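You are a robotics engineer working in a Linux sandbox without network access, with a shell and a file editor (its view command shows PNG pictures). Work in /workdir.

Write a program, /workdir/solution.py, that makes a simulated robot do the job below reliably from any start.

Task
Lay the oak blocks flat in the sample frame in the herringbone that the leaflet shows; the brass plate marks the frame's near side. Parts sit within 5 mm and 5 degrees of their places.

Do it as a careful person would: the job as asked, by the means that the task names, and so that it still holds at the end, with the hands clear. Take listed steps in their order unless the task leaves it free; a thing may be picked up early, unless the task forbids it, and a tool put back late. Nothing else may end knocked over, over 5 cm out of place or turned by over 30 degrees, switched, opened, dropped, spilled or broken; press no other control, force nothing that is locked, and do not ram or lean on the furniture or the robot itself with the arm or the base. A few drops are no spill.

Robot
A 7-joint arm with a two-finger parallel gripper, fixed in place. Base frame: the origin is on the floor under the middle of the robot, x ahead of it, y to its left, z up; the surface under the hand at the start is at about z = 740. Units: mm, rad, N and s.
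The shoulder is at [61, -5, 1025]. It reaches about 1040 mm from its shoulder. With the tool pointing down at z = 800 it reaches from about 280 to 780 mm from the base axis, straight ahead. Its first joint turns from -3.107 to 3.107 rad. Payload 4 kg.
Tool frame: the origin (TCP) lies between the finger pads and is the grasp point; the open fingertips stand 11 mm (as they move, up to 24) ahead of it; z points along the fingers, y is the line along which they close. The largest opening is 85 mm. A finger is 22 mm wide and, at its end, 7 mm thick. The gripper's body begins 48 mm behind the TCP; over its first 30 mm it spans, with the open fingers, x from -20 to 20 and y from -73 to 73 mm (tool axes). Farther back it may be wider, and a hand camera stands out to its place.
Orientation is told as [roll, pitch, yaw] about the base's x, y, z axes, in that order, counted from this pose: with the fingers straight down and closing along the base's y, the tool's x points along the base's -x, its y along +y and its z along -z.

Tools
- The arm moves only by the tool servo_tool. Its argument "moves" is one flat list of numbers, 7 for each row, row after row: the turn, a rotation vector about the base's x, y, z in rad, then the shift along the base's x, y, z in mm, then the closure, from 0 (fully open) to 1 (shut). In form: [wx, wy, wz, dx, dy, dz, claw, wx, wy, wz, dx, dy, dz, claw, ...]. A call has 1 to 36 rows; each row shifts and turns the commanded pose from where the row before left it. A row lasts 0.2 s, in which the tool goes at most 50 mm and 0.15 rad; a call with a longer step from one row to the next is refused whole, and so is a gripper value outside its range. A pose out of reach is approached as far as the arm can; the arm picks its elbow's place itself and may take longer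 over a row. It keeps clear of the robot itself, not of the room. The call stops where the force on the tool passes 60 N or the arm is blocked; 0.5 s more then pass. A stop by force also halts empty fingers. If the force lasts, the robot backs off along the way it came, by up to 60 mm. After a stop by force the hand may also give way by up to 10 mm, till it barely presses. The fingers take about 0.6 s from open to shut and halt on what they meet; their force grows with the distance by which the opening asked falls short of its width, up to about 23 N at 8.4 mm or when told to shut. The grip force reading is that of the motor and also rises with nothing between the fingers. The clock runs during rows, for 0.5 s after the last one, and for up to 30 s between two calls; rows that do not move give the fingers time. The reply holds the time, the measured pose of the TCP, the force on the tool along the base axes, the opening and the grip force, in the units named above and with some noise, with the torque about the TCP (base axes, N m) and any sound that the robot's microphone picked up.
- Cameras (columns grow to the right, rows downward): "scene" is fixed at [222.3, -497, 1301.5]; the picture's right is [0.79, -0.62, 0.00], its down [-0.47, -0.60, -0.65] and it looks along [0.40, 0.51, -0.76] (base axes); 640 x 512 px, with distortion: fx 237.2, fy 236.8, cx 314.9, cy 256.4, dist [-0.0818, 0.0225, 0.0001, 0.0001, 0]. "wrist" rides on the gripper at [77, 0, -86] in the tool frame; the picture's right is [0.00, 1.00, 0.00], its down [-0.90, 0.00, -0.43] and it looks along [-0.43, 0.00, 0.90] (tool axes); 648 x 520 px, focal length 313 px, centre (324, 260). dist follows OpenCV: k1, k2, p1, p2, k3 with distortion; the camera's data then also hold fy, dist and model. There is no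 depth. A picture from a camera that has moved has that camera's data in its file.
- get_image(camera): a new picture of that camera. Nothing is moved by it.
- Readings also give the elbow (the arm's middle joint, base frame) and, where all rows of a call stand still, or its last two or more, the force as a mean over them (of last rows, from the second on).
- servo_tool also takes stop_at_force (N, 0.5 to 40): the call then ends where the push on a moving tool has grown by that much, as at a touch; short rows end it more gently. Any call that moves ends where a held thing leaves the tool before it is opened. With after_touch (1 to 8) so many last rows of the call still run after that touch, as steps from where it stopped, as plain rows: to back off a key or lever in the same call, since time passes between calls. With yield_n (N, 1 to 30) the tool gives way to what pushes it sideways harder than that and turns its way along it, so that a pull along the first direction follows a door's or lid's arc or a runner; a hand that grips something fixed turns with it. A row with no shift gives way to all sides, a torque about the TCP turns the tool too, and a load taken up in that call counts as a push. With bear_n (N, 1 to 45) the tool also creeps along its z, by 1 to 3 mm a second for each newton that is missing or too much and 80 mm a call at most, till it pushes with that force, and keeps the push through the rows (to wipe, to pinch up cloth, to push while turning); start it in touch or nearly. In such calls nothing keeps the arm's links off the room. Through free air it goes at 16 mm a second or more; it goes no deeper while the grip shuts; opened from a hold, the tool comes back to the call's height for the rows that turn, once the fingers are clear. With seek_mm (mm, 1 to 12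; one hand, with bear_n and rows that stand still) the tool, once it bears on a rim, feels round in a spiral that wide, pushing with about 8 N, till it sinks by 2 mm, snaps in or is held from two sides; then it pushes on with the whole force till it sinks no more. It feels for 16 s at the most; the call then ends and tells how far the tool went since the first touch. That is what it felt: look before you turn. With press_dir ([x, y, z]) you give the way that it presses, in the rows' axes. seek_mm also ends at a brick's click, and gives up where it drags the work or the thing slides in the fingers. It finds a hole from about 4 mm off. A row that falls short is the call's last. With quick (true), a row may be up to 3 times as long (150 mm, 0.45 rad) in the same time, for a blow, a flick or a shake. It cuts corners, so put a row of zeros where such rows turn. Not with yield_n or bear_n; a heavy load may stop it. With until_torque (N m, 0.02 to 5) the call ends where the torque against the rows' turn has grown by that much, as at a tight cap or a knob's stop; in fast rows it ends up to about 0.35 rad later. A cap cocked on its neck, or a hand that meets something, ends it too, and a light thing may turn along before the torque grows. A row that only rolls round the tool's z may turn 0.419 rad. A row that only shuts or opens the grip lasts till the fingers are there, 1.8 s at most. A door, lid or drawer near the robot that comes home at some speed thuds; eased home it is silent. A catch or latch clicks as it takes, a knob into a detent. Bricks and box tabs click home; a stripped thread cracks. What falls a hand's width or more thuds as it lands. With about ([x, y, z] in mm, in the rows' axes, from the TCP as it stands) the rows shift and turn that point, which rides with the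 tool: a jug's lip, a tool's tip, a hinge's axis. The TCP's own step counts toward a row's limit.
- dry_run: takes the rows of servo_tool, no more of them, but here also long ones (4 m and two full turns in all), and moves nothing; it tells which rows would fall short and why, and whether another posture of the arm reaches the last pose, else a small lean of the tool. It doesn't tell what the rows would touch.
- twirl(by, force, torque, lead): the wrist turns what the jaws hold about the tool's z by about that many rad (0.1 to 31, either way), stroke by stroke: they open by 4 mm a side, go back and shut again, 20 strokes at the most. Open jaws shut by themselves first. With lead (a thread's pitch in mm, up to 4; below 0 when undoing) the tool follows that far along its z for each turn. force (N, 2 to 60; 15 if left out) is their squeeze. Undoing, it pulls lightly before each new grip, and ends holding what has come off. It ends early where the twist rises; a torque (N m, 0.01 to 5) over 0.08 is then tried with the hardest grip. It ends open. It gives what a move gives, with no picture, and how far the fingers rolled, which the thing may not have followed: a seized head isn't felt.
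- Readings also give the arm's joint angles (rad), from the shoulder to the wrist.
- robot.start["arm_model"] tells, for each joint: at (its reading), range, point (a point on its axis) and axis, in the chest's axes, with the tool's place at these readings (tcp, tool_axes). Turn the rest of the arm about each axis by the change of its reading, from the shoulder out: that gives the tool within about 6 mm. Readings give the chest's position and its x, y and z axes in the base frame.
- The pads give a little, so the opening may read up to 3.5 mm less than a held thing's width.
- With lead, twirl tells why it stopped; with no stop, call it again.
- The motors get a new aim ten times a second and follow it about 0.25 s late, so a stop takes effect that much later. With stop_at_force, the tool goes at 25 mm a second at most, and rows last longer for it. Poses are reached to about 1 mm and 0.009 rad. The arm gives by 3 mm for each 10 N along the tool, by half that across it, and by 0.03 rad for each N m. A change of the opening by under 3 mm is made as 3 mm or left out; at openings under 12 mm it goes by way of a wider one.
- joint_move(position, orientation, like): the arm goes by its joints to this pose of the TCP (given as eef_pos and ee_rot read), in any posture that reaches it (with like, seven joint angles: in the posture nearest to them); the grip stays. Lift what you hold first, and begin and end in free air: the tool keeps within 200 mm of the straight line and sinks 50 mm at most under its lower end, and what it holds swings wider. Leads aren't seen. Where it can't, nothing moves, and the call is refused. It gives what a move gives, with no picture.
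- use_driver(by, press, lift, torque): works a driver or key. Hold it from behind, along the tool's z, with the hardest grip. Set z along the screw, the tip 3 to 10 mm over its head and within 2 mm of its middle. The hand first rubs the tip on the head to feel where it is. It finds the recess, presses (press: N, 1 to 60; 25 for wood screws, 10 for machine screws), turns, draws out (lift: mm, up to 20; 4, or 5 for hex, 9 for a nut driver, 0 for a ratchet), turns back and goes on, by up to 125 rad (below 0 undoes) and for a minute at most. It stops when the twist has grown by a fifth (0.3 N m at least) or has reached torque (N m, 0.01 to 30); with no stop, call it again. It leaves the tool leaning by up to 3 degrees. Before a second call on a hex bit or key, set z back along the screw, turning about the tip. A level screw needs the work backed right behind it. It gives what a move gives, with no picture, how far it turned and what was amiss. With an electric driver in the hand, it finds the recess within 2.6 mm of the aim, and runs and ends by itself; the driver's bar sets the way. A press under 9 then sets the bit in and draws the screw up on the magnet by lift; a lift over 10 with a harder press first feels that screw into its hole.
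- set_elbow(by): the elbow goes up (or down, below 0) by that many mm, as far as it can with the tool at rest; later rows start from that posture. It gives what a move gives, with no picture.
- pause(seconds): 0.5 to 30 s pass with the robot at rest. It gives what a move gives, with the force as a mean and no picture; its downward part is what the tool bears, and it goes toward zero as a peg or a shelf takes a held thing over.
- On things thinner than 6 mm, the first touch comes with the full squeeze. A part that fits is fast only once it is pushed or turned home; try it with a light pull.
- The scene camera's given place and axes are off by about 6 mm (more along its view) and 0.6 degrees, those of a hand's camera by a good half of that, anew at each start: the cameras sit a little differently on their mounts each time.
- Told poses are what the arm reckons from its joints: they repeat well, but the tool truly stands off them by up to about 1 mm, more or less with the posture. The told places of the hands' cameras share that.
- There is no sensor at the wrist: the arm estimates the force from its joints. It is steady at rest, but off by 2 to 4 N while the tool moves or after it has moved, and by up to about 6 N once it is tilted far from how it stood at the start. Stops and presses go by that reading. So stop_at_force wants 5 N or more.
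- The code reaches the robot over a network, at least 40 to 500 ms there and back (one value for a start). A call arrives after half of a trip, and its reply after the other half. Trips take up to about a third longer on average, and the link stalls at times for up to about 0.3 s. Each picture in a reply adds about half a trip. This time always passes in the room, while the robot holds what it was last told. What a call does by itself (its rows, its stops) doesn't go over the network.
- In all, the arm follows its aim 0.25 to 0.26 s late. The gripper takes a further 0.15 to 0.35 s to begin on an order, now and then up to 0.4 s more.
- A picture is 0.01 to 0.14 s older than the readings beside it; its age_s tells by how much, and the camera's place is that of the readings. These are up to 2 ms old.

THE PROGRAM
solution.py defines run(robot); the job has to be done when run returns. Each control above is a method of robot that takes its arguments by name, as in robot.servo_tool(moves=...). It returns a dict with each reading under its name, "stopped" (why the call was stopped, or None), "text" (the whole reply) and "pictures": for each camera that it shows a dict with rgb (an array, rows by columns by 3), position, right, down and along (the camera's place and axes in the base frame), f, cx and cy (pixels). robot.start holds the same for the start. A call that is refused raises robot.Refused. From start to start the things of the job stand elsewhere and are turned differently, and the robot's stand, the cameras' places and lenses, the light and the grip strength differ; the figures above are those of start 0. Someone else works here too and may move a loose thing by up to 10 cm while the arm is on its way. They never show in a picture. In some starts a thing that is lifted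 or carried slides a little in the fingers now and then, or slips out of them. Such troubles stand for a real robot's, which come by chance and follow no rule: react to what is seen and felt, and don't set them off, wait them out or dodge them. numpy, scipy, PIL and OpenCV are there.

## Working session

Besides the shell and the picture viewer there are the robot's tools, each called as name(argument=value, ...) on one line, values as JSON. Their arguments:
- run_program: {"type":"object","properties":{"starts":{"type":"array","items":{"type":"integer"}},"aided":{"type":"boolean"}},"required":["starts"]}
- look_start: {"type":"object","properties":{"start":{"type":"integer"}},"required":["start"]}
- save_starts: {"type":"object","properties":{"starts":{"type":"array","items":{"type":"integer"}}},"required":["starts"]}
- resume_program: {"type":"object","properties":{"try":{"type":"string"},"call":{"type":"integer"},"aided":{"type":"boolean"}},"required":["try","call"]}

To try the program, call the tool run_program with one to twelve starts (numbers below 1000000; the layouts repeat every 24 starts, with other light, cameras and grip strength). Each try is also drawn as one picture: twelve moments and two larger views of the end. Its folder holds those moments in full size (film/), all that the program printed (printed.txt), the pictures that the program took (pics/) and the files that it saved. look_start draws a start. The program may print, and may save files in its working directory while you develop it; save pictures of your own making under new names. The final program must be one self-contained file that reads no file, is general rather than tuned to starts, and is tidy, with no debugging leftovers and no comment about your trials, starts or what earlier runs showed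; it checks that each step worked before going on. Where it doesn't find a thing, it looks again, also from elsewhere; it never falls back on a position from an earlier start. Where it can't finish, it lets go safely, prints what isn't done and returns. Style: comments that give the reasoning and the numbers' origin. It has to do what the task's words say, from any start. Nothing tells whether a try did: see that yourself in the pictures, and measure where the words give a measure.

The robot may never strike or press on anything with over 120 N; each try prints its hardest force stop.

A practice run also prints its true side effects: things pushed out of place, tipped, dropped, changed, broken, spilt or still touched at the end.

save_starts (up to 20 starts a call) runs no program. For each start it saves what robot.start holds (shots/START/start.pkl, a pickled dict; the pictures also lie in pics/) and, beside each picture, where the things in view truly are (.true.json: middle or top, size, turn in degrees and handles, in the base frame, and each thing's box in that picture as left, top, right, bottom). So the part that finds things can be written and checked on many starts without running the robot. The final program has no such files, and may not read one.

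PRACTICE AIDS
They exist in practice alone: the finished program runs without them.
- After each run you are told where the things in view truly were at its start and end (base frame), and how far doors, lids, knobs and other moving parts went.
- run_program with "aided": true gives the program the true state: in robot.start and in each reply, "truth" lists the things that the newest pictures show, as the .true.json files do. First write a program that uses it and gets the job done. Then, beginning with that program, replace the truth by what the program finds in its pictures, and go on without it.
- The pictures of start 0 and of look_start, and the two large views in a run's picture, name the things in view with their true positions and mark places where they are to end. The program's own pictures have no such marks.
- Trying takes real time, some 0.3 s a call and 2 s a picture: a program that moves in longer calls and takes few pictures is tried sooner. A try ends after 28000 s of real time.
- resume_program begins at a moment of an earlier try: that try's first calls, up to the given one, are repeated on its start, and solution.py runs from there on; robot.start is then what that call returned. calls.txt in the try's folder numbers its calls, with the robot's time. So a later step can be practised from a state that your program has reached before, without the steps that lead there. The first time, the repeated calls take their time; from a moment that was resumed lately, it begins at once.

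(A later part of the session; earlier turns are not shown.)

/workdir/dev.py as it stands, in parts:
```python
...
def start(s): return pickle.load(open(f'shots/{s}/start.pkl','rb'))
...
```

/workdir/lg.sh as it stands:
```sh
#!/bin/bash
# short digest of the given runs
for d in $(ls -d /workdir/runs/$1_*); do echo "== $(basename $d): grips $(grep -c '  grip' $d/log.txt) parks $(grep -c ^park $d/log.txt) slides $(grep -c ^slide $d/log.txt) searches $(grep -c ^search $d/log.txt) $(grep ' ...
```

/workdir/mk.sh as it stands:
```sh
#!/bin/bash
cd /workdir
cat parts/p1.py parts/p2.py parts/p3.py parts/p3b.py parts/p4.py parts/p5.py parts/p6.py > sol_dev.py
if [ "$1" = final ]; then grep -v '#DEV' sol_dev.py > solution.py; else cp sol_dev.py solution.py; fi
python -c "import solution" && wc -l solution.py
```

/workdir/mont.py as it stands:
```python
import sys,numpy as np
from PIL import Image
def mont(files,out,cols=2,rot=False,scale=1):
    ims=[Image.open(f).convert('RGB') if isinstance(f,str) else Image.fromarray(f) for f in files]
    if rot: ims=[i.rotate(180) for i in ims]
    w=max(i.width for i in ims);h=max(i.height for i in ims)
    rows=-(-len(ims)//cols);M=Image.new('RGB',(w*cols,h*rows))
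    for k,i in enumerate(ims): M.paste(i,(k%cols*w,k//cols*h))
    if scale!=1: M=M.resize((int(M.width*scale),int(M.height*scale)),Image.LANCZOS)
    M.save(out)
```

```bash
cd /workdir && ./lg.sh 021; grep -v -E "^      mv|seat|held|grip " runs/021_start33/log.txt | cut -c1-170 | head -150
```

```text
== 021_start24: grips 15 parks 2 slides 0 searches 2       look 80 cpu 51
 2 has slipped out of the fingers;
== 021_start25: grips 12 parks 0 slides 0 searches 1       look 61 cpu 39
 1 has slipped out of the fingers;
== 021_start26: grips 13 parks 0 slides 0 searches 2       look 66 cpu 47
 2 has slipped out of the fingers;
== 021_start27: grips 11 parks 0 slides 1 searches 1       look 63 cpu 41
 1 does not show where it should be;
== 021_start28: grips 13 parks 2 slides 0 searches 0       look 64 cpu 33

== 021_start29: grips 11 parks 0 slides 1 searches 0       look 69 cpu 46
 1 the frame does not show where it was;
== 021_start30: grips 14 parks 2 slides 0 searches 1       look 69 cpu 39
 1 has slipped out of the fingers;
== 021_start31: grips 12 parks 0 slides 0 searches 1       look 61 cpu 40
 1 has slipped out of the fingers;
== 021_start32: grips 12 parks 1 slides 0 searches 0       look 70 cpu 53
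 1 the frame does not show where it was;
== 021_start33: grips 11 parks 4 slides 11 searches 2       look 69 cpu 92
 2 has slipped out of the fingers; 1 the frame does not show where it was; 69 the hand was held up on its way;
== 021_start34: grips 12 parks 1 slides 0 searches 0       look 60 cpu 32

== 021_start35: grips 15 parks 0 slides 0 searches 5       look 80 cpu 68
 1 does not show where it should be; 4 has slipped out of the fingers;
stock Counter({('pale', (119.0, 39.0, 20.0)): 3, ('smoked', (79.0, 39.0, 20.0)): 2, ('smoked', (39.0, 39.0, 20.0)): 2, ('smoked', (119.0, 39.0, 20.0)): 2, ('pale', (79.0,
      look 0 cpu 0
      look 1 cpu 0
      look 2 cpu 0
      look 3 cpu 0
      look 4 cpu 0
      look 5 cpu 0
leaflet [814.85 136.93  -0.11] 1.5103696690187656
      look 6 cpu 3
      look 7 cpu 3
      look 8 cpu 3
   frame [ 0.   -0.01  0.  ] 0.01 1.0
  lead smoked [717.85 174.6  760.  ] 1696 3 [6894. 2692. 1014.]
   measure square smoked block [723.25 176.62 750.  ] -72.3 0.0 [0.9  0.   0.98] 280
  lead smoked [687.45 298.11 760.  ] 3008 3 [ 5706. 10133.  4543.]
   measure short smoked block [690.24 301.91 750.  ] -81.2 0.0 [0.78 0.   1.  ] 469
  lead smoked [ 492.04 -172.42  760.  ] 1536 3 [ 5813.  2240. -1057.]
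   measure square smoked block [ 489.36 -175.02  750.  ] -114.2 0.0 [0.91 0.   0.94] 405
  lead smoked [320.08 -75.57 760.  ] 3136 3 [ 6907. 11970.  6634.]
   measure short smoked block [317.05 -77.04 750.  ] 32.4 0.0 [0.91 0.   0.93] 475
  lead smoked [ 644.4 -206.3  760. ] 4672 3 [ 6299. 11906. 17133.]
   measure long smoked block [ 644.96 -207.73  750.  ] -88.0 0.0 [0.92 0.   0.89] 422
  lead smoked [611.26 552.2  760.  ] 5376 2 [3991. 6832. 9291.]
   measure long smoked block [612.94 559.64 750.  ] 111.7 0.0 [0.84 0.   1.  ] 612
  lead pale [396.6  119.38 760.  ] 5200 3 [ 5833. 10957. 15684.]
   measure long pale block [393.04 121.2  750.  ] 85.4 0.0 [0.89 0.   0.97] 277
  lead pale [406.84 -63.6  760.  ] 3488 3 [ 6689. 13474.  7556.]
   measure short pale block [405.42 -64.58 750.  ] 83.4 0.0 [0.94 0.   0.82] 442
  lead pale [468.9  350.05 760.  ] 4912 3 [ 6778. 11360. 14706.]
   measure long pale block [468.17 356.57 750.  ] -98.3 0.0 [0.84 0.   0.84] 477
  lead pale [540.16 368.2  760.  ] 1568 3 [ 5737.  1551. -1973.]
   measure square pale block [540.38 373.58 750.  ] -176.5 0.0 [0.8 0.  1. ] 481
  lead pale [ 780.82 -175.46  760.  ] 5856 2 [ 4753.  8725. 12965.]
   measure long pale block [ 785.04 -177.52  750.  ] -91.9 0.0 [0.95 0.   1.  ] 470
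      look 9 cpu 16
   frame [-0.09  0.13  0.  ] -0.09 1.0
setup 739.8470704377911 [ 4.25 -0.52 -6.61] [559.63  99.39 754.35] -90.03650006912918 [883.99 120.83 871.6 ] Counter()
take short smoked block [690.29 302.15 749.85] cost 6 tilt 0.0
take short smoked block [690.29 302.15 749.85] cost 9 tilt 0.0
take short smoked block [316.93 -77.16 749.85] cost 12 tilt 0.05
      look 10 cpu 19
   measure short smoked block [317.04 -76.93 749.85] 31.5 0.0 [0.96 0.   0.97] 177
      look 11 cpu 19
   measure short smoked block [316.69 -76.91 749.85] 31.2 0.0 [0.98 0.   0.98] 143
lay Slot(step=2, shade='smoked', column=0, row=2, columns=1, rows=2, offset=(-1.0, 1.0))
      look 12 cpu 19
   frame [0. 0. 0.] 0.0 0.0
MISHAP the frame does not show where it was
park [719.87  58.22 775.68]
park [720.36  58.6  775.66]
      look 13 cpu 20
      look 14 cpu 20
   measure short smoked block [719.46  60.37 749.85] -81.9 0.0 [0.89 0.   0.95] 177
   measure square smoked block [723.19 177.3  749.85] -72.4 0.0 [0.43 0.   0.99] 254
stock Counter()
      look 15 cpu 21
      look 16 cpu 21
      look 17 cpu 21
      look 18 cpu 21
      look 19 cpu 21
      look 20 cpu 22
      look 21 cpu 22
      look 22 cpu 23
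      look 23 cpu 23
   frame [-0.03  0.03  0.  ] 0.02 1.0
  lead smoked [717.98  60.69 759.85] 3136 3 [ 5197. 10545.  4363.]
   measure short smoked block [719.87  60.95 749.85] 97.8 0.0 [0.82 0.   0.99] 265
  lead smoked [ 491.   -173.25  759.85] 1536 3 [ 6815.  1359. -2166.]
   measure square smoked block [ 489.82 -176.04  749.85] 155.3 0.0 [0.86 0.   0.9 ] 320
  lead smoked [717.26 173.52 759.85] 1728 3 [ 6723.  2286. -1110.]
   measure square smoked block [723.35 177.03 749.85] 17.2 0.0 [0.83 0.   0.97] 488
  lead smoked [ 643.05 -206.86  759.85] 5040 2 [ 4322.  8170. 12066.]
   measure long smoked block [ 645.34 -207.82  749.85] -87.8 0.0 [0.91 0.   0.98] 452
  lead smoked [684.62 298.99 759.85] 3424 2 [4248. 7074. 4822.]
   measure short smoked block [690.   302.25 749.85] 99.0 0.0 [0.82 0.   0.99] 507
  lead smoked [104.3  223.85 759.85] 432 3 [  -31.   -68. -1156.]
   measure square smoked block [ 49.62 234.89 749.85] -0.2 0.0 [0.53 0.43 0.1 ] 572
  lead smoked [608.23 551.63 759.85] 5728 2 [4029. 7044. 9674.]
   measure long smoked block [612.26 559.63 749.85] 111.8 0.0 [0.83 0.   1.  ] 630
  lead pale [407.53 -64.34 759.85] 3408 3 [ 7041. 13517.  7727.]
   measure short pale block [405.84 -64.95 749.85] -96.6 0.0 [0.97 0.   0.91] 296
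  lead pale [394.67 117.62 759.85] 4848 3 [ 6871. 12855. 18771.]
   measure long pale block [392.73 120.9  749.85] 85.6 0.0 [0.96 0.   0.88] 315
  lead pale [ 780.08 -174.96  759.85] 6192 2 [ 4870.  8639. 12501.]
   measure long pale block [ 786.   -177.33  749.85] 88.2 0.0 [0.94 0.   0.97] 562
  lead pale [538.64 367.3  759.85] 1744 3 [5787. 2401. 4956.]
   measure square pale block [540.08 373.48 749.85] 92.8 0.0 [0.79 0.   0.89] 491
  lead pale [467.53 351.95 759.85] 4720 3 [ 7132. 11812. 14942.]
   measure long pale block [467.68 356.39 749.85] -98.5 0.0 [0.9 0.  1. ] 473
take short smoked block [719.87  60.95 749.85] cost 8 tilt 0.0
      look 24 cpu 36
   measure short smoked block [719.76  60.55 749.85] 97.9 0.0 [0.93 0.   0.91] 177
   measure square smoked block [723.12 177.01 749.85] 17.8 0.0 [0.45 0.   0.92] 252
      look 25 cpu 36
   measure short smoked block [719.9   59.38 749.85] 97.9 0.0 [0.65 0.   0.97] 144
lay Slot(step=2, shade='smoked', column=0, row=2, columns=1, rows=2, offset=(-1.0, 1.0))
      look 26 cpu 37
   frame [-0.23 -0.28  0.  ] -0.03 0.99
      look 27 cpu 37
   measure short smoked block [619.22 112.82 767.85] -179.8 0.0 [0.98 0.   1.  ] 178
   laid [-0.72  1.11 -0.  ] 0.0
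take square smoked block [ 489.82 -176.04  749.85] cost 0 tilt 0.0
      look 28 cpu 37
   measure square smoked block [ 490.1  -175.15  749.85] 155.8 0.0 [0.86 0.   0.93] 177
      look 29 cpu 37
   measure square smoked block [ 490.08 -175.65  749.85] 155.8 0.0 [0.79 0.   0.91] 143
lay Slot(step=2, shade='smoked', column=1, row=3, columns=1, rows=1, offset=(-1.6, 1.0))
      look 30 cpu 38
   frame [-0.17  0.02  0.  ] 0.07 0.94
      look 31 cpu 38
   measure square smoked block [639.18  73.01 767.85] 179.8 0.0 [0.98 0.   1.  ] 184
   laid [-0.75  1.16 -0.  ] -0.4
take long pale block [392.73 120.9  749.85] cost 6 tilt 0.0
      look 32 cpu 38
   measure long pale block [393.17 121.42 749.85] 85.4 0.0 [1. 0. 1.] 177
      look 33 cpu 38
   measure long pale block [393.16 120.99 749.85] 85.5 0.0 [0.99 0.   0.98] 143
lay Slot(step=2, shade='pale', column=2, row=3, columns=3, rows=1, offset=(-1.8, 1.0))
      look 34 cpu 39
   frame [-0.05  0.2   0.  ] 0.06 0.94
      look 35 cpu 39
   measure long pale block [638.69  -5.73 767.85] -89.6 0.0 [0.99 0.   1.  ] 178
   laid [-1.75  0.34 -0.  ] 0.1
take long smoked block [ 645.34 -207.82  749.85] cost 10 tilt 0.0
      look 36 cpu 40
   measure long smoked block [ 645.02 -207.54  749.85] -88.0 0.0 [0.98 0.   0.99] 177
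      look 37 cpu 40
   measure long smoked block [ 645.34 -207.68  749.85] -88.0 0.0 [0.96 0.   0.93] 143
lay Slot(step=2, shade='smoked', column=5, row=1, columns=1, rows=3, offset=(1.0, 1.0))
   forget long smoked block [ 635.54 -183.36  797.15]
MISHAP a long smoked block has slipped out of the fingers
search Counter({('smoked', (119.0, 39.0, 20.0)): 1}) [array([104.3 , 223.85, 759.85]), array([ 635.54, -183.36,  759.85])]
      look 38 cpu 40
      look 39 cpu 40
      look 40 cpu 41
  lead smoked [ 650.73 -201.83  759.85] 4480 3 [ 6866. 12685. 18987.]
   measure long smoked block [ 650.7  -202.34  749.85] 91.9 0.0 [0.96 0.   0.97] 234
take long smoked block [ 650.7  -202.34  749.85] cost 10 tilt 0.0
      look 41 cpu 48
   measure long smoked block [ 650.56 -202.81  749.85] 91.8 0.0 [0.98 0.   0.96] 177
      look 42 cpu 48
   measure long smoked block [ 651.06 -202.49  749.85] 92.0 0.0 [0.96 0.   0.94] 143
lay Slot(step=2, shade='smoked', column=5, row=1, columns=1, rows=3, offset=(1.0, 1.0))
   forget long smoked block [ 617.6  -131.89  797.25]
MISHAP a long smoked block has slipped out of the fingers
search Counter({('smoked', (119.0, 39.0, 20.0)): 1}) [array([ 617.6 , -131.89,  759.85])]
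      look 43 cpu 48
      look 44 cpu 49
      look 45 cpu 49
   frame [-0.12  0.48  0.  ] 0.01 0.89
```

```bash
cd /workdir && n=$(grep -n "held up" runs/021_start33/log.txt | head -1 | cut -d: -f1); sed -n "$((n-22)),$((n+14))p" runs/021_start33/log.txt | cut -c1-230; sed -n "$n,\$p" runs/021_start33/log.txt | grep -E "^[a-z]" | cut -c1-60 | uniq -c; ls runs/021_start33; tail -5 runs/021_start33/calls.txt | cut -c1-300
```

```text
  lead smoked [611.26 552.2  760.  ] 5376 2 [3991. 6832. 9291.]
   measure long smoked block [612.94 559.64 750.  ] 111.7 0.0 [0.84 0.   1.  ] 612
  lead pale [396.6  119.38 760.  ] 5200 3 [ 5833. 10957. 15684.]
   measure long pale block [393.04 121.2  750.  ] 85.4 0.0 [0.89 0.   0.97] 277
  lead pale [406.84 -63.6  760.  ] 3488 3 [ 6689. 13474.  7556.]
   measure short pale block [405.42 -64.58 750.  ] 83.4 0.0 [0.94 0.   0.82] 442
  lead pale [468.9  350.05 760.  ] 4912 3 [ 6778. 11360. 14706.]
   measure long pale block [468.17 356.57 750.  ] -98.3 0.0 [0.84 0.   0.84] 477
  lead pale [540.16 368.2  760.  ] 1568 3 [ 5737.  1551. -1973.]
   measure square pale block [540.38 373.58 750.  ] -176.5 0.0 [0.8 0.  1. ] 481
  lead pale [ 780.82 -175.46  760.  ] 5856 2 [ 4753.  8725. 12965.]
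   measure long pale block [ 785.04 -177.52  750.  ] -91.9 0.0 [0.95 0.   1.  ] 470
      mv 48.9 6 [559.25  99.94 797.45] err [-0.4   0.6   0.45] [-2.77  0.18 -5.47] F [-0.3, 1.2, 0.8] w 0.0 q7 0.674 
      mv 52.3 32 [559.05  99.54 781.85] err [-0.6   0.2  29.85] [-3.16  2.14 -3.48] F [-1.0, -1.1, 1.0] w 0.0 q7 0.665 stopped in row 14: the force on the tool chan
      mv 53.3 2 [559.15  99.64 781.85] err [0.04 0.12 3.  ] [ 2.38 -1.59  0.07] F [-2.0, -1.4, 6.5] w 0.0 q7 0.665 
      mv 54.5 3 [559.25  99.74 793.95] err [ 0.09  0.09 -2.9 ] [-1.93 -0.4   0.06] F [-0.9, 0.2, 0.0] w 0.0 q7 0.674 
      mv 56.0 2 [558.75  99.74 819.05] err [-0.5  -0.07  0.1 ] [ 2.38 -1.59  0.07] F [-1.0, 0.5, -0.7] w 69.9 q7 0.688 
      look 9 cpu 16
   frame [-0.09  0.13  0.  ] -0.09 1.0
setup 739.8470704377911 [ 4.25 -0.52 -6.61] [559.63  99.39 754.35] -90.03650006912918 [883.99 120.83 871.6 ] Counter()
take short smoked block [690.29 302.15 749.85] cost 6 tilt 0.0
      mv 59.8 13 [648.19 237.92 829.8 ] err [-42.1  -64.23  13.85] [ 1.4  -1.88 32.39] F [-1.2, -0.4, 0.7] w 64.1 q7 0.791 
MISHAP the hand was held up on its way
take short smoked block [690.29 302.15 749.85] cost 9 tilt 0.0
      mv 61.6 30 [649.59 239.25 831.1 ] err [-40.7  -62.9   15.15] [  -3.     -1.91 3030.98] F [-1.4, 0.1, 0.0] w 64.1 q7 0.649 
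MISHAP the hand was held up on its way
take short smoked block [316.93 -77.16 749.85] cost 12 tilt 0.05
      mv 66.4 19 [319.09 -74.56 815.73] err [-0.48  0.92 -0.44] [-0.14 -3.72  6.39] F [-1.4, 0.1, 1.4] w 64.1 q7 -0.625 
      look 10 cpu 19
   measure short smoked block [317.04 -76.93 749.85] 31.5 0.0 [0.96 0.   0.97] 177
      mv 67.9 3 [317.92 -75.16 798.29] err [-1.02  0.6   0.1 ] [-0.58 -5.01  5.78] F [-0.6, 0.7, 0.2] w 55.1 q7 -0.668 
      mv 70.3 9 [317.61 -75.96 775.59] err [-0.39  0.39 -0.62] [-1.12 -4.15 -2.21] F [-0.7, 0.5, 1.0] w 55.1 q7 -0.707 
      mv 72.1 1 [317.71 -76.06 775.79] err [-0.13  0.13 -0.18] [ 0.37 -4.2  -2.33] F [-1.0, 0.7, 1.0] w 39.1 q7 -0.707 
      look 11 cpu 19
   measure short smoked block [316.69 -76.91 749.85] 31.2 0.0 [0.98 0.   0.98] 143
   grip [  0.26   0.08 -25.85] 2.7 -0.1
lay Slot(step=2, shade='smoked', column=0, row=2, columns=1, rows=2, offset=(-1.0, 1.0))
      1 take short smoked block [690.29 302.15 749.85] cost 9 tilt 0
      1 take short smoked block [316.93 -77.16 749.85] cost 12 tilt 
      1 lay Slot(step=2, shade='smoked', column=0, row=2, columns=1,
      1 park [719.87  58.22 775.68]
      1 park [720.36  58.6  775.66]
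      1 stock Counter()
      1 take short smoked block [719.87  60.95 749.85] cost 8 tilt 0
      1 lay Slot(step=2, shade='smoked', column=0, row=2, columns=1,
      1 take square smoked block [ 489.82 -176.04  749.85] cost 0 ti
      1 lay Slot(step=2, shade='smoked', column=1, row=3, columns=1,
      1 take long pale block [392.73 120.9  749.85] cost 6 tilt 0.0
      1 lay Slot(step=2, shade='pale', column=2, row=3, columns=3, r
      1 take long smoked block [ 645.34 -207.82  749.85] cost 10 til
      1 lay Slot(step=2, shade='smoked', column=5, row=1, columns=1,
      1 search Counter({('smoked', (119.0, 39.0, 20.0)): 1}) [array(
      1 take long smoked block [ 650.7  -202.34  749.85] cost 10 til
      1 lay Slot(step=2, shade='smoked', column=5, row=1, columns=1,
      1 search Counter({('smoked', (119.0, 39.0, 20.0)): 1}) [array(
      1 take long smoked block [ 622.15 -162.74  765.12] cost 6 tilt
      1 lay Slot(step=2, shade='smoked', column=5, row=1, columns=1,
      1 take long smoked block [612.26 559.63 749.85] cost 449 tilt 
      1 take long smoked block [612.26 559.63 749.85] cost 450 tilt 
     11 slide long smoked block [612.26 559.63 749.85] [-72.02 -53.9
      1 take long pale block [467.68 356.39 749.85] cost 4 tilt 0.0
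      1 take long pale block [467.68 356.39 749.85] cost 12 tilt 0.0
      1 take long pale block [467.68 356.39 749.85] cost 81 tilt 0.0
      1 take long pale block [467.68 356.39 749.85] cost 83 tilt 0.0
      2 take long pale block [467.68 356.39 749.85] cost 90 tilt 0.0
      1 take long pale block [467.68 356.39 749.85] cost 4 tilt 0.0
      1 take long pale block [467.68 356.39 749.85] cost 12 tilt 0.0
      1 take long pale block [467.68 356.39 749.85] cost 192 tilt 0.
      1 take long pale block [467.79 356.94 749.85] cost 27 tilt 0.1
      1 take long pale block [467.79 356.94 749.85] cost 35 tilt 0.1
      1 take long pale block [467.79 356.94 749.85] cost 103 tilt 0.
      1 take long pale block [467.79 356.94 749.85] cost 107 tilt 0.
      2 take short smoked block [690.   302.25 749.85] cost 52 tilt 
      2 take short smoked block [690.   302.25 749.85] cost 55 tilt 
      1 take short smoked block [690.   302.25 749.85] cost 6 tilt 0
      1 take short smoked block [690.   302.25 749.85] cost 9 tilt 0
      1 take short smoked block [690.   302.25 749.85] cost 194 tilt
      1 take short smoked block [690.   302.25 749.85] cost 196 tilt
      2 take short smoked block [690.   302.25 749.85] cost 52 tilt 
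      2 take short smoked block [690.   302.25 749.85] cost 55 tilt 
      1 take short smoked block [690.   302.25 749.85] cost 225 tilt
      1 park [681.34 290.06 769.66]
      1 take long pale block [467.79 356.94 749.85] cost 112 tilt 0.
      1 take long pale block [467.79 356.94 749.85] cost 113 tilt 0.
      1 take long pale block [467.79 356.94 749.85] cost 27 tilt 0.1
      1 take long pale block [467.79 356.94 749.85] cost 35 tilt 0.1
      1 take long pale block [467.79 356.94 749.85] cost 192 tilt 0.
      1 park [463.91 315.56 769.56]
      1 take long pale block [460.57 319.87 749.85] cost 8 tilt 0.0
      1 take long pale block [460.57 319.87 749.85] cost 23 tilt 0.0
      1 take long pale block [460.57 319.87 749.85] cost 85 tilt 0.0
      1 take long pale block [460.57 319.87 749.85] cost 86 tilt 0.0
      1 take long pale block [460.57 319.87 749.85] cost 96 tilt 0.0
      1 take long pale block [460.57 319.87 749.85] cost 105 tilt 0.
      1 take long pale block [460.57 319.87 749.85] cost 8 tilt 0.0
      1 take long pale block [460.57 319.87 749.85] cost 23 tilt 0.0
      1 take square smoked block [723.12 177.01 749.85] cost 0 tilt 
      2 take square smoked block [723.12 177.01 749.85] cost 8 tilt 
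      1 take square smoked block [723.12 177.01 749.85] cost 36 tilt
      1 lay Slot(step=4, shade='smoked', column=2, row=0, columns=1,
      1 take short pale block [405.84 -64.95 749.85] cost 8 tilt 0.0
      1 lay Slot(step=4, shade='pale', column=0, row=0, columns=2, r
      1 take square pale block [540.08 373.48 749.85] cost 3 tilt 0.
      1 take square pale block [540.08 373.48 749.85] cost 5 tilt 0.
      1 take square pale block [540.08 373.48 749.85] cost 11 tilt 0
      1 take square pale block [540.08 373.48 749.85] cost 14 tilt 0
      2 take square pale block [540.08 373.48 749.85] cost 39 tilt 0
      2 take square pale block [540.08 373.48 749.85] cost 41 tilt 0
      2 take square pale block [540.08 373.48 749.85] cost 47 tilt 0
      1 take square pale block [540.08 373.48 749.85] cost 49 tilt 0
      1 take square pale block [540.08 373.48 749.85] cost 54 tilt 0
      1 take square pale block [540.08 373.48 749.85] cost 59 tilt 0
      1 confirm
calls.txt
data.pkl
film
film.png
log.txt
pics
printed.txt
solution.py
291 550.7 s servo_tool
292 550.8 s get_image
293 556.0 s servo_tool
294 556.1 s get_image
295 558.0 s servo_tool
```

View /workdir/runs/021_start33/film.png

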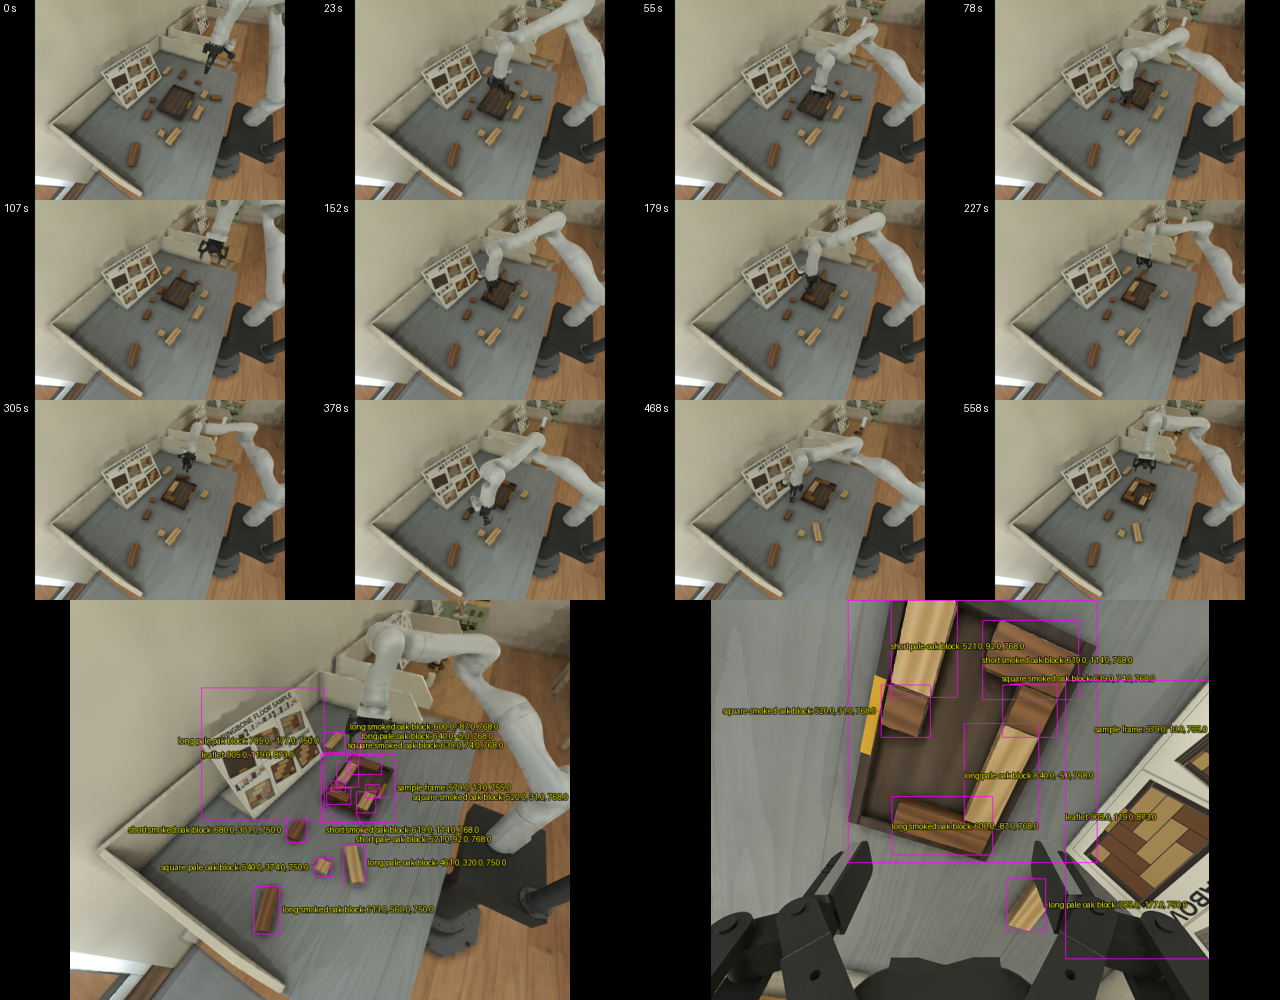

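```bash
cd /workdir && grep -n -E " (56.0|59.8|61.6) s" runs/021_start33/calls.txt; cat > solution.py <<'EOF'
def run(robot):
    print(robot.start['text'])
    for j in robot.start.get('arm_model',{}).get('joints',[]): print(j)
    r=robot.dry_run(moves=[0,0,0,42,64,-14,0]);print(r['text'])
EOF
```

```text
26:26 56.0 s servo_tool
28:28 59.8 s servo_tool
29:29 61.6 s servo_tool
```

save_starts(starts=[33])

```text
shots/33: start.pkl, pics/000_scene.true.json, pics/000_wrist.true.json
```

resume_program(try="021_start33", call=28)

```text
start 33: the program ran to its end; ended at 60 s after 1 calls; force stops 0; side effects: none; picture: runs/023_start33/film.png
truly, at the start (base frame, mm): sample frame middle [559.0, 100.0, 755.0], turned -90.0 degrees; short smoked oak block middle [318.0, -76.0, 750.0], turned -148.0 degrees; square smoked oak block middle [490.0, -175.0, 750.0], turned 155.0 degrees; long pale oak block middle [394.0, 122.0, 750.0], turned 85.0 degrees; long smoked oak block middle [613.0, 560.0, 750.0], turned 112.0 degrees; long pale oak block middle [785.0, -177.0, 750.0], turned 88.0 degrees; long smoked oak block middle [646.0, -207.0, 750.0], turned 92.0 degrees; long pale oak block middle [468.0, 357.0, 750.0], turned 81.0 degrees; short smoked oak block middle [690.0, 303.0, 750.0], turned 99.0 degrees; short pale oak block middle [406.0, -64.0, 750.0], turned 84.0 degrees; square smoked oak block middle [723.0, 177.0, 750.0], turned 107.0 degrees; square pale oak block middle [540.0, 374.0, 750.0], turned -87.0 degrees
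truly, at the end (base frame, mm): sample frame middle [578.0, 13.0, 755.0], turned -90.0 degrees; short smoked oak block middle [318.0, -76.0, 750.0], turned -148.0 degrees; square smoked oak block middle [490.0, -175.0, 750.0], turned 155.0 degrees; long pale oak block middle [394.0, 122.0, 750.0], turned 85.0 degrees; long smoked oak block middle [613.0, 560.0, 750.0], turned 112.0 degrees; long pale oak block middle [785.0, -177.0, 750.0], turned 88.0 degrees; long smoked oak block middle [646.0, -207.0, 750.0], turned 92.0 degrees; long pale oak block middle [468.0, 357.0, 750.0], turned 81.0 degrees; short smoked oak block middle [690.0, 303.0, 750.0], turned 99.0 degrees; short pale oak block middle [406.0, -64.0, 750.0], turned 84.0 degrees; square smoked oak block middle [723.0, 177.0, 750.0], turned 107.0 degrees; square pale oak block middle [540.0, 374.0, 750.0], turned -87.0 degrees; leaflet middle [905.0, 119.0, 873.0], turned -97.0 degrees
time: 59.8
eef_pos: [648.5, 238.4, 829.7]
ee_rot: [0.004, 0.003, -1.386]
contact_force: [-1.2, -0.4, 0.7]
torque: [0.09, -0.19, 0.01]
width: 64.1
grasp_force: 0.1
joint angles: [3.06, -1.372, 1.616, 1.047, 1.377, 1.627, 0.791]
elbow: [470.9, -21.9, 1113.8]
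out of reach, approached as far as the arm can: row 6 (row 6: joint 1 at its end (1 is at the shoulder); short by 37.0 mm and 0.017 rad)
joints allow a turn about the tool's z of: [3.84, -2.269]
chest position: [-0.0, -0.1, 1024.6]
chest axes: [[1.0, 0.0, 0.0], [0.0, 1.0, 0.0], [0.0, 0.0, 1.0]]
would fall short: row 1 (row 1: joint 1 at its end (1 is at the shoulder); short by 77.0 mm and 0.0 rad; another posture of the arm reaches the last pose)
```

```bash
cd /workdir && cat > t.py <<'EOF'
from dev import *
import os
for s in sorted(map(int,os.listdir('shots'))):
    r=start(s);print(s,r['joint angles'],r['elbow'],r['eef_pos'],r['chest position'])
print(r['arm_model']);print(r.keys())
EOF
python t.py
```

```text
0 [0.248, 0.269, -0.457, 1.478, 0.119, 1.422, 2.433] [167.0, 21.0, 1431.1] [398.8, 228.7, 1075.8] [0.0, 0.0, 1024.7]
1 [-0.925, 0.269, 0.009, 1.484, -0.002, 1.389, -2.206] [122.9, -93.1, 1430.0] [312.2, -337.8, 1064.1] [0.1, 0.0, 1025.0]
2 [0.412, 0.475, -0.284, 1.323, 0.133, 1.363, 2.449] [236.9, 70.9, 1400.0] [469.3, 273.2, 1026.2] [0.0, -0.1, 1024.8]
3 [0.0, 0.515, 0.714, 1.415, -0.339, 1.335, -2.414] [270.9, -6.9, 1388.9] [503.5, -205.2, 1004.1] [0.1, 0.1, 1024.9]
4 [-0.466, 0.639, -0.93, 1.44, 0.515, 1.321, 2.644] [277.1, -118.0, 1365.9] [542.4, 32.5, 981.4] [-0.1, -0.0, 1024.9]
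5 [0.78, 0.309, -0.072, 1.436, 0.019, 1.4, 2.29] [154.1, 86.0, 1426.0] [352.4, 323.0, 1062.1] [0.3, 0.2, 1024.8]
6 [0.883, 0.26, -0.017, 1.421, 0.003, 1.463, 2.241] [133.0, 79.9, 1432.0] [321.2, 329.1, 1088.1] [-0.1, -0.2, 1024.7]
7 [0.101, 0.517, 0.709, 1.443, -0.339, 1.306, -2.51] [271.0, 15.1, 1388.2] [519.1, -159.3, 994.4] [0.1, -0.2, 1024.9]
8 [-0.054, 0.555, -0.691, 1.4, 0.354, 1.311, 2.492] [277.0, -18.8, 1384.9] [515.9, 171.0, 997.1] [0.0, 0.1, 1024.9]
9 [0.826, 0.333, -0.065, 1.515, 0.021, 1.295, 2.25] [157.1, 97.1, 1423.0] [341.3, 337.1, 1027.9] [0.2, -0.0, 1024.8]
10 [-0.552, 0.424, -1.155, 1.506, 0.389, 1.464, 2.531] [198.0, -96.1, 1411.2] [450.8, 89.2, 1069.8] [-0.1, -0.1, 1024.8]
11 [-0.178, 0.367, -0.845, 1.421, 0.272, 1.473, 2.48] [203.0, -33.1, 1418.9] [446.4, 164.3, 1081.3] [0.1, -0.1, 1024.9]
12 [-0.037, 0.225, 0.447, 1.508, -0.098, 1.431, -2.656] [156.0, -9.0, 1433.9] [434.5, -149.1, 1080.3] [0.1, -0.2, 1024.8]
13 [0.206, 0.178, -0.478, 1.546, 0.082, 1.436, 2.45] [131.0, 9.0, 1439.0] [367.7, 212.4, 1088.5] [-0.1, 0.0, 1025.0]
14 [-0.223, 0.618, -0.876, 1.426, 0.478, 1.319, 2.464] [292.0, -60.9, 1370.0] [526.2, 135.5, 985.6] [0.0, 0.0, 1024.9]
15 [0.049, 0.264, -0.531, 1.447, 0.133, 1.464, 2.564] [166.1, -1.1, 1432.0] [425.2, 175.7, 1090.8] [0.1, 0.0, 1024.7]
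16 [0.005, 0.339, -0.688, 1.621, 0.223, 1.262, 2.41] [196.1, -6.1, 1422.9] [414.6, 199.0, 1019.8] [0.3, -0.2, 1024.9]
17 [0.998, 0.291, -0.016, 1.527, 0.005, 1.323, 2.126] [129.9, 99.0, 1428.1] [284.6, 361.0, 1041.4] [-0.0, 0.0, 1024.8]
18 [-0.016, 0.246, 0.654, 1.477, -0.148, 1.47, -2.471] [165.8, -7.9, 1432.0] [415.2, -197.2, 1089.7] [-0.1, 0.1, 1024.8]
19 [0.077, 0.405, -0.576, 1.557, 0.229, 1.246, 2.454] [222.9, 6.0, 1412.9] [449.2, 201.1, 1004.8] [0.0, -0.0, 1024.8]
20 [-0.461, 0.271, -1.044, 1.632, 0.237, 1.374, 2.527] [152.0, -54.9, 1432.1] [401.5, 128.0, 1063.1] [0.0, -0.3, 1024.7]
21 [-0.548, 0.415, 0.372, 1.216, -0.147, 1.538, -2.248] [204.1, -93.9, 1409.2] [405.1, -335.2, 1087.6] [0.2, 0.0, 1024.8]
22 [0.051, 0.487, 0.728, 1.393, -0.321, 1.381, -2.463] [261.0, 3.0, 1395.0] [505.3, -186.3, 1024.1] [0.0, 0.0, 1024.8]
23 [-0.023, 0.51, 0.649, 1.436, -0.311, 1.299, -2.447] [268.0, -11.1, 1389.8] [505.3, -200.0, 995.3] [0.1, -0.0, 1024.8]
33 [2.251, -0.74, 1.381, 1.662, 0.726, 1.63, 2.258] [244.1, -209.9, 1340.1] [439.9, 35.1, 1053.3] [-0.0, -0.1, 1024.6]
{'at': [2.25165, -0.7395, 1.38143, 1.66086, 0.72571, 1.62979, 2.25881], 'range': [[-3.05433, 3.05433], [-2.19911, 2.19911], [-3.05433, 3.05433], [0.03491, 2.53073], [-3.05433, 3.05433], [-2.04204, 2.04204], [-3.05433, 3.05433]], 'point': [[60.0, 0.0, -128.4], [64.2, 3.4, 0.0], [158.4, -102.8, 155.4], [243.8, -210.1, 315.1], [372.2, -46.7, 331.8], [439.3, 35.1, 338.1], [439.4, 35.2, 170.7]], 'axis': [[0.0, 0.0, 1.0], [-0.777, -0.6295, 0.0], [-0.4242, 0.5236, -0.7388], [-0.603, 0.4453, 0.6619], [-0.6347, -0.7705, -0.0599], [-0.7718, 0.6359, -0.0009], [-0.0013, -0.0002, 1.0]], 'slides': [False, False, False, False, False, False, False], 'tcp': [439.6, 35.2, 28.6], 'tool_axes': [[-1.0, 0.0011, -0.0013], [0.0011, 1.0,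 0.0002], [0.0013, 0.0002, -1.0]]}
dict_keys(['stopped', 'text', 'time', 'eef_pos', 'ee_rot', 'contact_force', 'torque', 'width', 'grasp_force', 'joint angles', 'elbow', 'chest position', 'chest axes', 'pictures', 'arm_model'])
```

save_starts(starts=[1000,1001,1002,1003,1004,1005,1006,1007,1008,1009,1010,1011,1012,1013,1014,1015,1016,1017,1018,1019])

```text
shots/1000: start.pkl, pics/000_scene.true.json, pics/000_wrist.true.json
shots/1001: start.pkl, pics/000_scene.true.json, pics/000_wrist.true.json
shots/1002: start.pkl, pics/000_scene.true.json, pics/000_wrist.true.json
shots/1003: start.pkl, pics/000_scene.true.json, pics/000_wrist.true.json
shots/1004: start.pkl, pics/000_scene.true.json, pics/000_wrist.true.json
shots/1005: start.pkl, pics/000_scene.true.json, pics/000_wrist.true.json
shots/1006: start.pkl, pics/000_scene.true.json, pics/000_wrist.true.json
shots/1007: start.pkl, pics/000_scene.true.json, pics/000_wrist.true.json
shots/1008: start.pkl, pics/000_scene.true.json, pics/000_wrist.true.json
shots/1009: start.pkl, pics/000_scene.true.json, pics/000_wrist.true.json
shots/1010: start.pkl, pics/000_scene.true.json, pics/000_wrist.true.json
shots/1011: start.pkl, pics/000_scene.true.json, pics/000_wrist.true.json
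shots/1012: start.pkl, pics/000_scene.true.json, pics/000_wrist.true.json
shots/1013: start.pkl, pics/000_scene.true.json, pics/000_wrist.true.json
shots/1014: start.pkl, pics/000_scene.true.json, pics/000_wrist.true.json
shots/1015: start.pkl, pics/000_scene.true.json, pics/000_wrist.true.json
shots/1016: start.pkl, pics/000_scene.true.json, pics/000_wrist.true.json
shots/1017: start.pkl, pics/000_scene.true.json, pics/000_wrist.true.json
shots/1018: start.pkl, pics/000_scene.true.json, pics/000_wrist.true.json
shots/1019: start.pkl, pics/000_scene.true.json, pics/000_wrist.true.json
```

save_starts(starts=[1020,1021,1022,1023,1024,1025,1026,1027,1028,1029,1030,1031,1032,1033,1034,1035,1036,1037,1038,1039])

```text
shots/1020: start.pkl, pics/000_scene.true.json, pics/000_wrist.true.json
shots/1021: start.pkl, pics/000_scene.true.json, pics/000_wrist.true.json
shots/1022: start.pkl, pics/000_scene.true.json, pics/000_wrist.true.json
shots/1023: start.pkl, pics/000_scene.true.json, pics/000_wrist.true.json
shots/1024: start.pkl, pics/000_scene.true.json, pics/000_wrist.true.json
shots/1025: start.pkl, pics/000_scene.true.json, pics/000_wrist.true.json
shots/1026: start.pkl, pics/000_scene.true.json, pics/000_wrist.true.json
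shots/1027: start.pkl, pics/000_scene.true.json, pics/000_wrist.true.json
shots/1028: start.pkl, pics/000_scene.true.json, pics/000_wrist.true.json
shots/1029: start.pkl, pics/000_scene.true.json, pics/000_wrist.true.json
shots/1030: start.pkl, pics/000_scene.true.json, pics/000_wrist.true.json
shots/1031: start.pkl, pics/000_scene.true.json, pics/000_wrist.true.json
shots/1032: start.pkl, pics/000_scene.true.json, pics/000_wrist.true.json
shots/1033: start.pkl, pics/000_scene.true.json, pics/000_wrist.true.json
shots/1034: start.pkl, pics/000_scene.true.json, pics/000_wrist.true.json
shots/1035: start.pkl, pics/000_scene.true.json, pics/000_wrist.true.json
shots/1036: start.pkl, pics/000_scene.true.json, pics/000_wrist.true.json
shots/1037: start.pkl, pics/000_scene.true.json, pics/000_wrist.true.json
shots/1038: start.pkl, pics/000_scene.true.json, pics/000_wrist.true.json
shots/1039: start.pkl, pics/000_scene.true.json, pics/000_wrist.true.json
```

save_starts(starts=[1040,1041,1042,1043,1044,1045,1046,1047,1048,1049,1050,1051,1052,1053,1054,1055,1056,1057,1058,1059])

```text
shots/1040: start.pkl, pics/000_scene.true.json, pics/000_wrist.true.json
shots/1041: start.pkl, pics/000_scene.true.json, pics/000_wrist.true.json
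shots/1042: start.pkl, pics/000_scene.true.json, pics/000_wrist.true.json
shots/1043: start.pkl, pics/000_scene.true.json, pics/000_wrist.true.json
shots/1044: start.pkl, pics/000_scene.true.json, pics/000_wrist.true.json
shots/1045: start.pkl, pics/000_scene.true.json, pics/000_wrist.true.json
shots/1046: start.pkl, pics/000_scene.true.json, pics/000_wrist.true.json
shots/1047: start.pkl, pics/000_scene.true.json, pics/000_wrist.true.json
shots/1048: start.pkl, pics/000_scene.true.json, pics/000_wrist.true.json
shots/1049: start.pkl, pics/000_scene.true.json, pics/000_wrist.true.json
shots/1050: start.pkl, pics/000_scene.true.json, pics/000_wrist.true.json
shots/1051: start.pkl, pics/000_scene.true.json, pics/000_wrist.true.json
shots/1052: start.pkl, pics/000_scene.true.json, pics/000_wrist.true.json
shots/1053: start.pkl, pics/000_scene.true.json, pics/000_wrist.true.json
shots/1054: start.pkl, pics/000_scene.true.json, pics/000_wrist.true.json
shots/1055: start.pkl, pics/000_scene.true.json, pics/000_wrist.true.json
shots/1056: start.pkl, pics/000_scene.true.json, pics/000_wrist.true.json
shots/1057: start.pkl, pics/000_scene.true.json, pics/000_wrist.true.json
shots/1058: start.pkl, pics/000_scene.true.json, pics/000_wrist.true.json
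shots/1059: start.pkl, pics/000_scene.true.json, pics/000_wrist.true.json
```

save_starts(starts=[1060,1061,1062,1063,1064,1065,1066,1067,1068,1069,1070,1071,1072,1073,1074,1075,1076,1077,1078,1079])

```text
shots/1060: start.pkl, pics/000_scene.true.json, pics/000_wrist.true.json
shots/1061: start.pkl, pics/000_scene.true.json, pics/000_wrist.true.json
shots/1062: start.pkl, pics/000_scene.true.json, pics/000_wrist.true.json
shots/1063: start.pkl, pics/000_scene.true.json, pics/000_wrist.true.json
shots/1064: start.pkl, pics/000_scene.true.json, pics/000_wrist.true.json
shots/1065: start.pkl, pics/000_scene.true.json, pics/000_wrist.true.json
shots/1066: start.pkl, pics/000_scene.true.json, pics/000_wrist.true.json
shots/1067: start.pkl, pics/000_scene.true.json, pics/000_wrist.true.json
shots/1068: start.pkl, pics/000_scene.true.json, pics/000_wrist.true.json
shots/1069: start.pkl, pics/000_scene.true.json, pics/000_wrist.true.json
shots/1070: start.pkl, pics/000_scene.true.json, pics/000_wrist.true.json
shots/1071: start.pkl, pics/000_scene.true.json, pics/000_wrist.true.json
shots/1072: start.pkl, pics/000_scene.true.json, pics/000_wrist.true.json
shots/1073: start.pkl, pics/000_scene.true.json, pics/000_wrist.true.json
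shots/1074: start.pkl, pics/000_scene.true.json, pics/000_wrist.true.json
shots/1075: start.pkl, pics/000_scene.true.json, pics/000_wrist.true.json
shots/1076: start.pkl, pics/000_scene.true.json, pics/000_wrist.true.json
shots/1077: start.pkl, pics/000_scene.true.json, pics/000_wrist.true.json
shots/1078: start.pkl, pics/000_scene.true.json, pics/000_wrist.true.json
shots/1079: start.pkl, pics/000_scene.true.json, pics/000_wrist.true.json
```

save_starts(starts=[1080,1081,1082,1083,1084,1085,1086,1087,1088,1089,1090,1091,1092,1093,1094,1095,1096,1097,1098,1099])

```text
shots/1080: start.pkl, pics/000_scene.true.json, pics/000_wrist.true.json
shots/1081: start.pkl, pics/000_scene.true.json, pics/000_wrist.true.json
shots/1082: start.pkl, pics/000_scene.true.json, pics/000_wrist.true.json
shots/1083: start.pkl, pics/000_scene.true.json, pics/000_wrist.true.json
shots/1084: start.pkl, pics/000_scene.true.json, pics/000_wrist.true.json
shots/1085: start.pkl, pics/000_scene.true.json, pics/000_wrist.true.json
shots/1086: start.pkl, pics/000_scene.true.json, pics/000_wrist.true.json
shots/1087: start.pkl, pics/000_scene.true.json, pics/000_wrist.true.json
shots/1088: start.pkl, pics/000_scene.true.json, pics/000_wrist.true.json
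shots/1089: start.pkl, pics/000_scene.true.json, pics/000_wrist.true.json
shots/1090: start.pkl, pics/000_scene.true.json, pics/000_wrist.true.json
shots/1091: start.pkl, pics/000_scene.true.json, pics/000_wrist.true.json
shots/1092: start.pkl, pics/000_scene.true.json, pics/000_wrist.true.json
shots/1093: start.pkl, pics/000_scene.true.json, pics/000_wrist.true.json
shots/1094: start.pkl, pics/000_scene.true.json, pics/000_wrist.true.json
shots/1095: start.pkl, pics/000_scene.true.json, pics/000_wrist.true.json
shots/1096: start.pkl, pics/000_scene.true.json, pics/000_wrist.true.json
shots/1097: start.pkl, pics/000_scene.true.json, pics/000_wrist.true.json
shots/1098: start.pkl, pics/000_scene.true.json, pics/000_wrist.true.json
shots/1099: start.pkl, pics/000_scene.true.json, pics/000_wrist.true.json
```

```bash
cd /workdir && ./mk.sh && cat > t.py <<'EOF'
from dev import *
import os
Q=[];P=[];E=[]
for s in sorted(map(int,os.listdir('shots'))):
    r=start(s);q=np.array(r['joint angles']);Q.append(q);P.append(r['eef_pos']);E.append(r['ee_rot'])
    if q[1]<0.1 or abs(q[2])>1.2 or abs(q[4])>.6 or q[5]<1 or abs(q[0])>1.2: print(s,q,r['elbow'],r['eef_pos'],r['ee_rot'])
for A in (Q,P,E): print(len(A),np.min(A,0),np.max(A,0))
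EOF
python t.py
```

```text
1886 solution.py
33 [ 2.25 -0.74  1.38  1.66  0.73  1.63  2.26] [244.1, -209.9, 1340.1] [439.9, 35.1, 1053.3] [0.0, -0.002, -0.002]
1004 [ 0.7   0.69  1.48  1.59 -0.69  1.49 -2.33] [276.9, 168.1, 1343.9] [496.5, -55.1, 1005.5] [0.0, 0.0, 0.002]
1011 [ 2.19 -0.77  1.38  1.55  0.76  1.72  2.39] [236.0, -228.0, 1332.1] [459.9, -13.7, 1072.3] [0.0, 0.0, -0.002]
1025 [ 2.13 -0.85  1.36  1.65  0.83  1.68  2.38] [236.0, -259.0, 1305.9] [458.2, -39.4, 1034.6] [0.0, 0.0, 0.0]
1047 [ 2.28 -0.8   1.45  1.41  0.81  1.77  2.46] [260.9, -217.0, 1323.9] [497.7, -20.7, 1082.2] [0.0, -0.002, -0.004]
1051 [ 0.64  0.65  1.41  1.64 -0.64  1.42 -2.29] [274.0, 145.0, 1357.0] [483.0, -84.5, 995.2] [-0.002, 0.002, 0.004]
1053 [ 2.23 -0.78  1.45  1.55  0.78  1.67  2.4 ] [248.0, -222.9, 1327.9] [477.5, -10.0, 1053.5] [0.0, -0.002, -0.003]
1056 [-0.82  0.58 -1.41  1.42  0.57  1.61  2.6 ] [207.0, -172.0, 1380.0] [473.6, -5.9, 1086.0] [0.002, 0.0, -0.002]
1057 [ 2.15 -0.75  1.5   1.68  0.75  1.54  2.44] [222.8, -232.0, 1336.2] [459.5, -24.0, 1020.8] [0.0, -0.002, -0.002]
1071 [ 2.11 -0.76  1.37  1.53  0.76  1.74  2.48] [217.0, -239.1, 1333.9] [457.9, -45.8, 1080.1] [0.0, 0.002, -0.002]
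1085 [-2.34 -0.72 -1.42  1.62 -0.71  1.63 -2.22] [247.8, 208.0, 1338.1] [442.5, -37.7, 1044.2] [0.002, 0.0, -0.002]
1087 [ 2.19 -0.89  1.33  1.67  0.86  1.69  2.3 ] [255.9, -256.1, 1296.1] [459.1, -19.5, 1029.1] [0.0, 0.0, 0.002]
125 [-2.34 -0.89 -1.42  1.2  -0.71  1.12 -2.87] [2.28 0.69 1.5  1.76 0.86 1.77 2.74]
125 [ 273.6 -369.6  981.4] [ 542.7  420.2 1092.2]
125 [-0.   -0.   -0.01] [0. 0. 0.]
```

```bash
cd /workdir && cat > solution.py <<'EOF'
import numpy as np
def run(robot):
    q=robot.start['joint angles'];s=np.sign(q[6])
    for pos in ([420,0,1080],[380,0,1100]):
        try:
            r=robot.joint_move(position=pos,orientation=[0,0,-s*np.pi/2],like=[0,.2,0,1.5,0,1.45,s*np.pi/2]);print(r['text'][:520]);break
        except robot.Refused as e: print('refused',e)
    raise SystemExit
EOF
```

```text
(no output)
```

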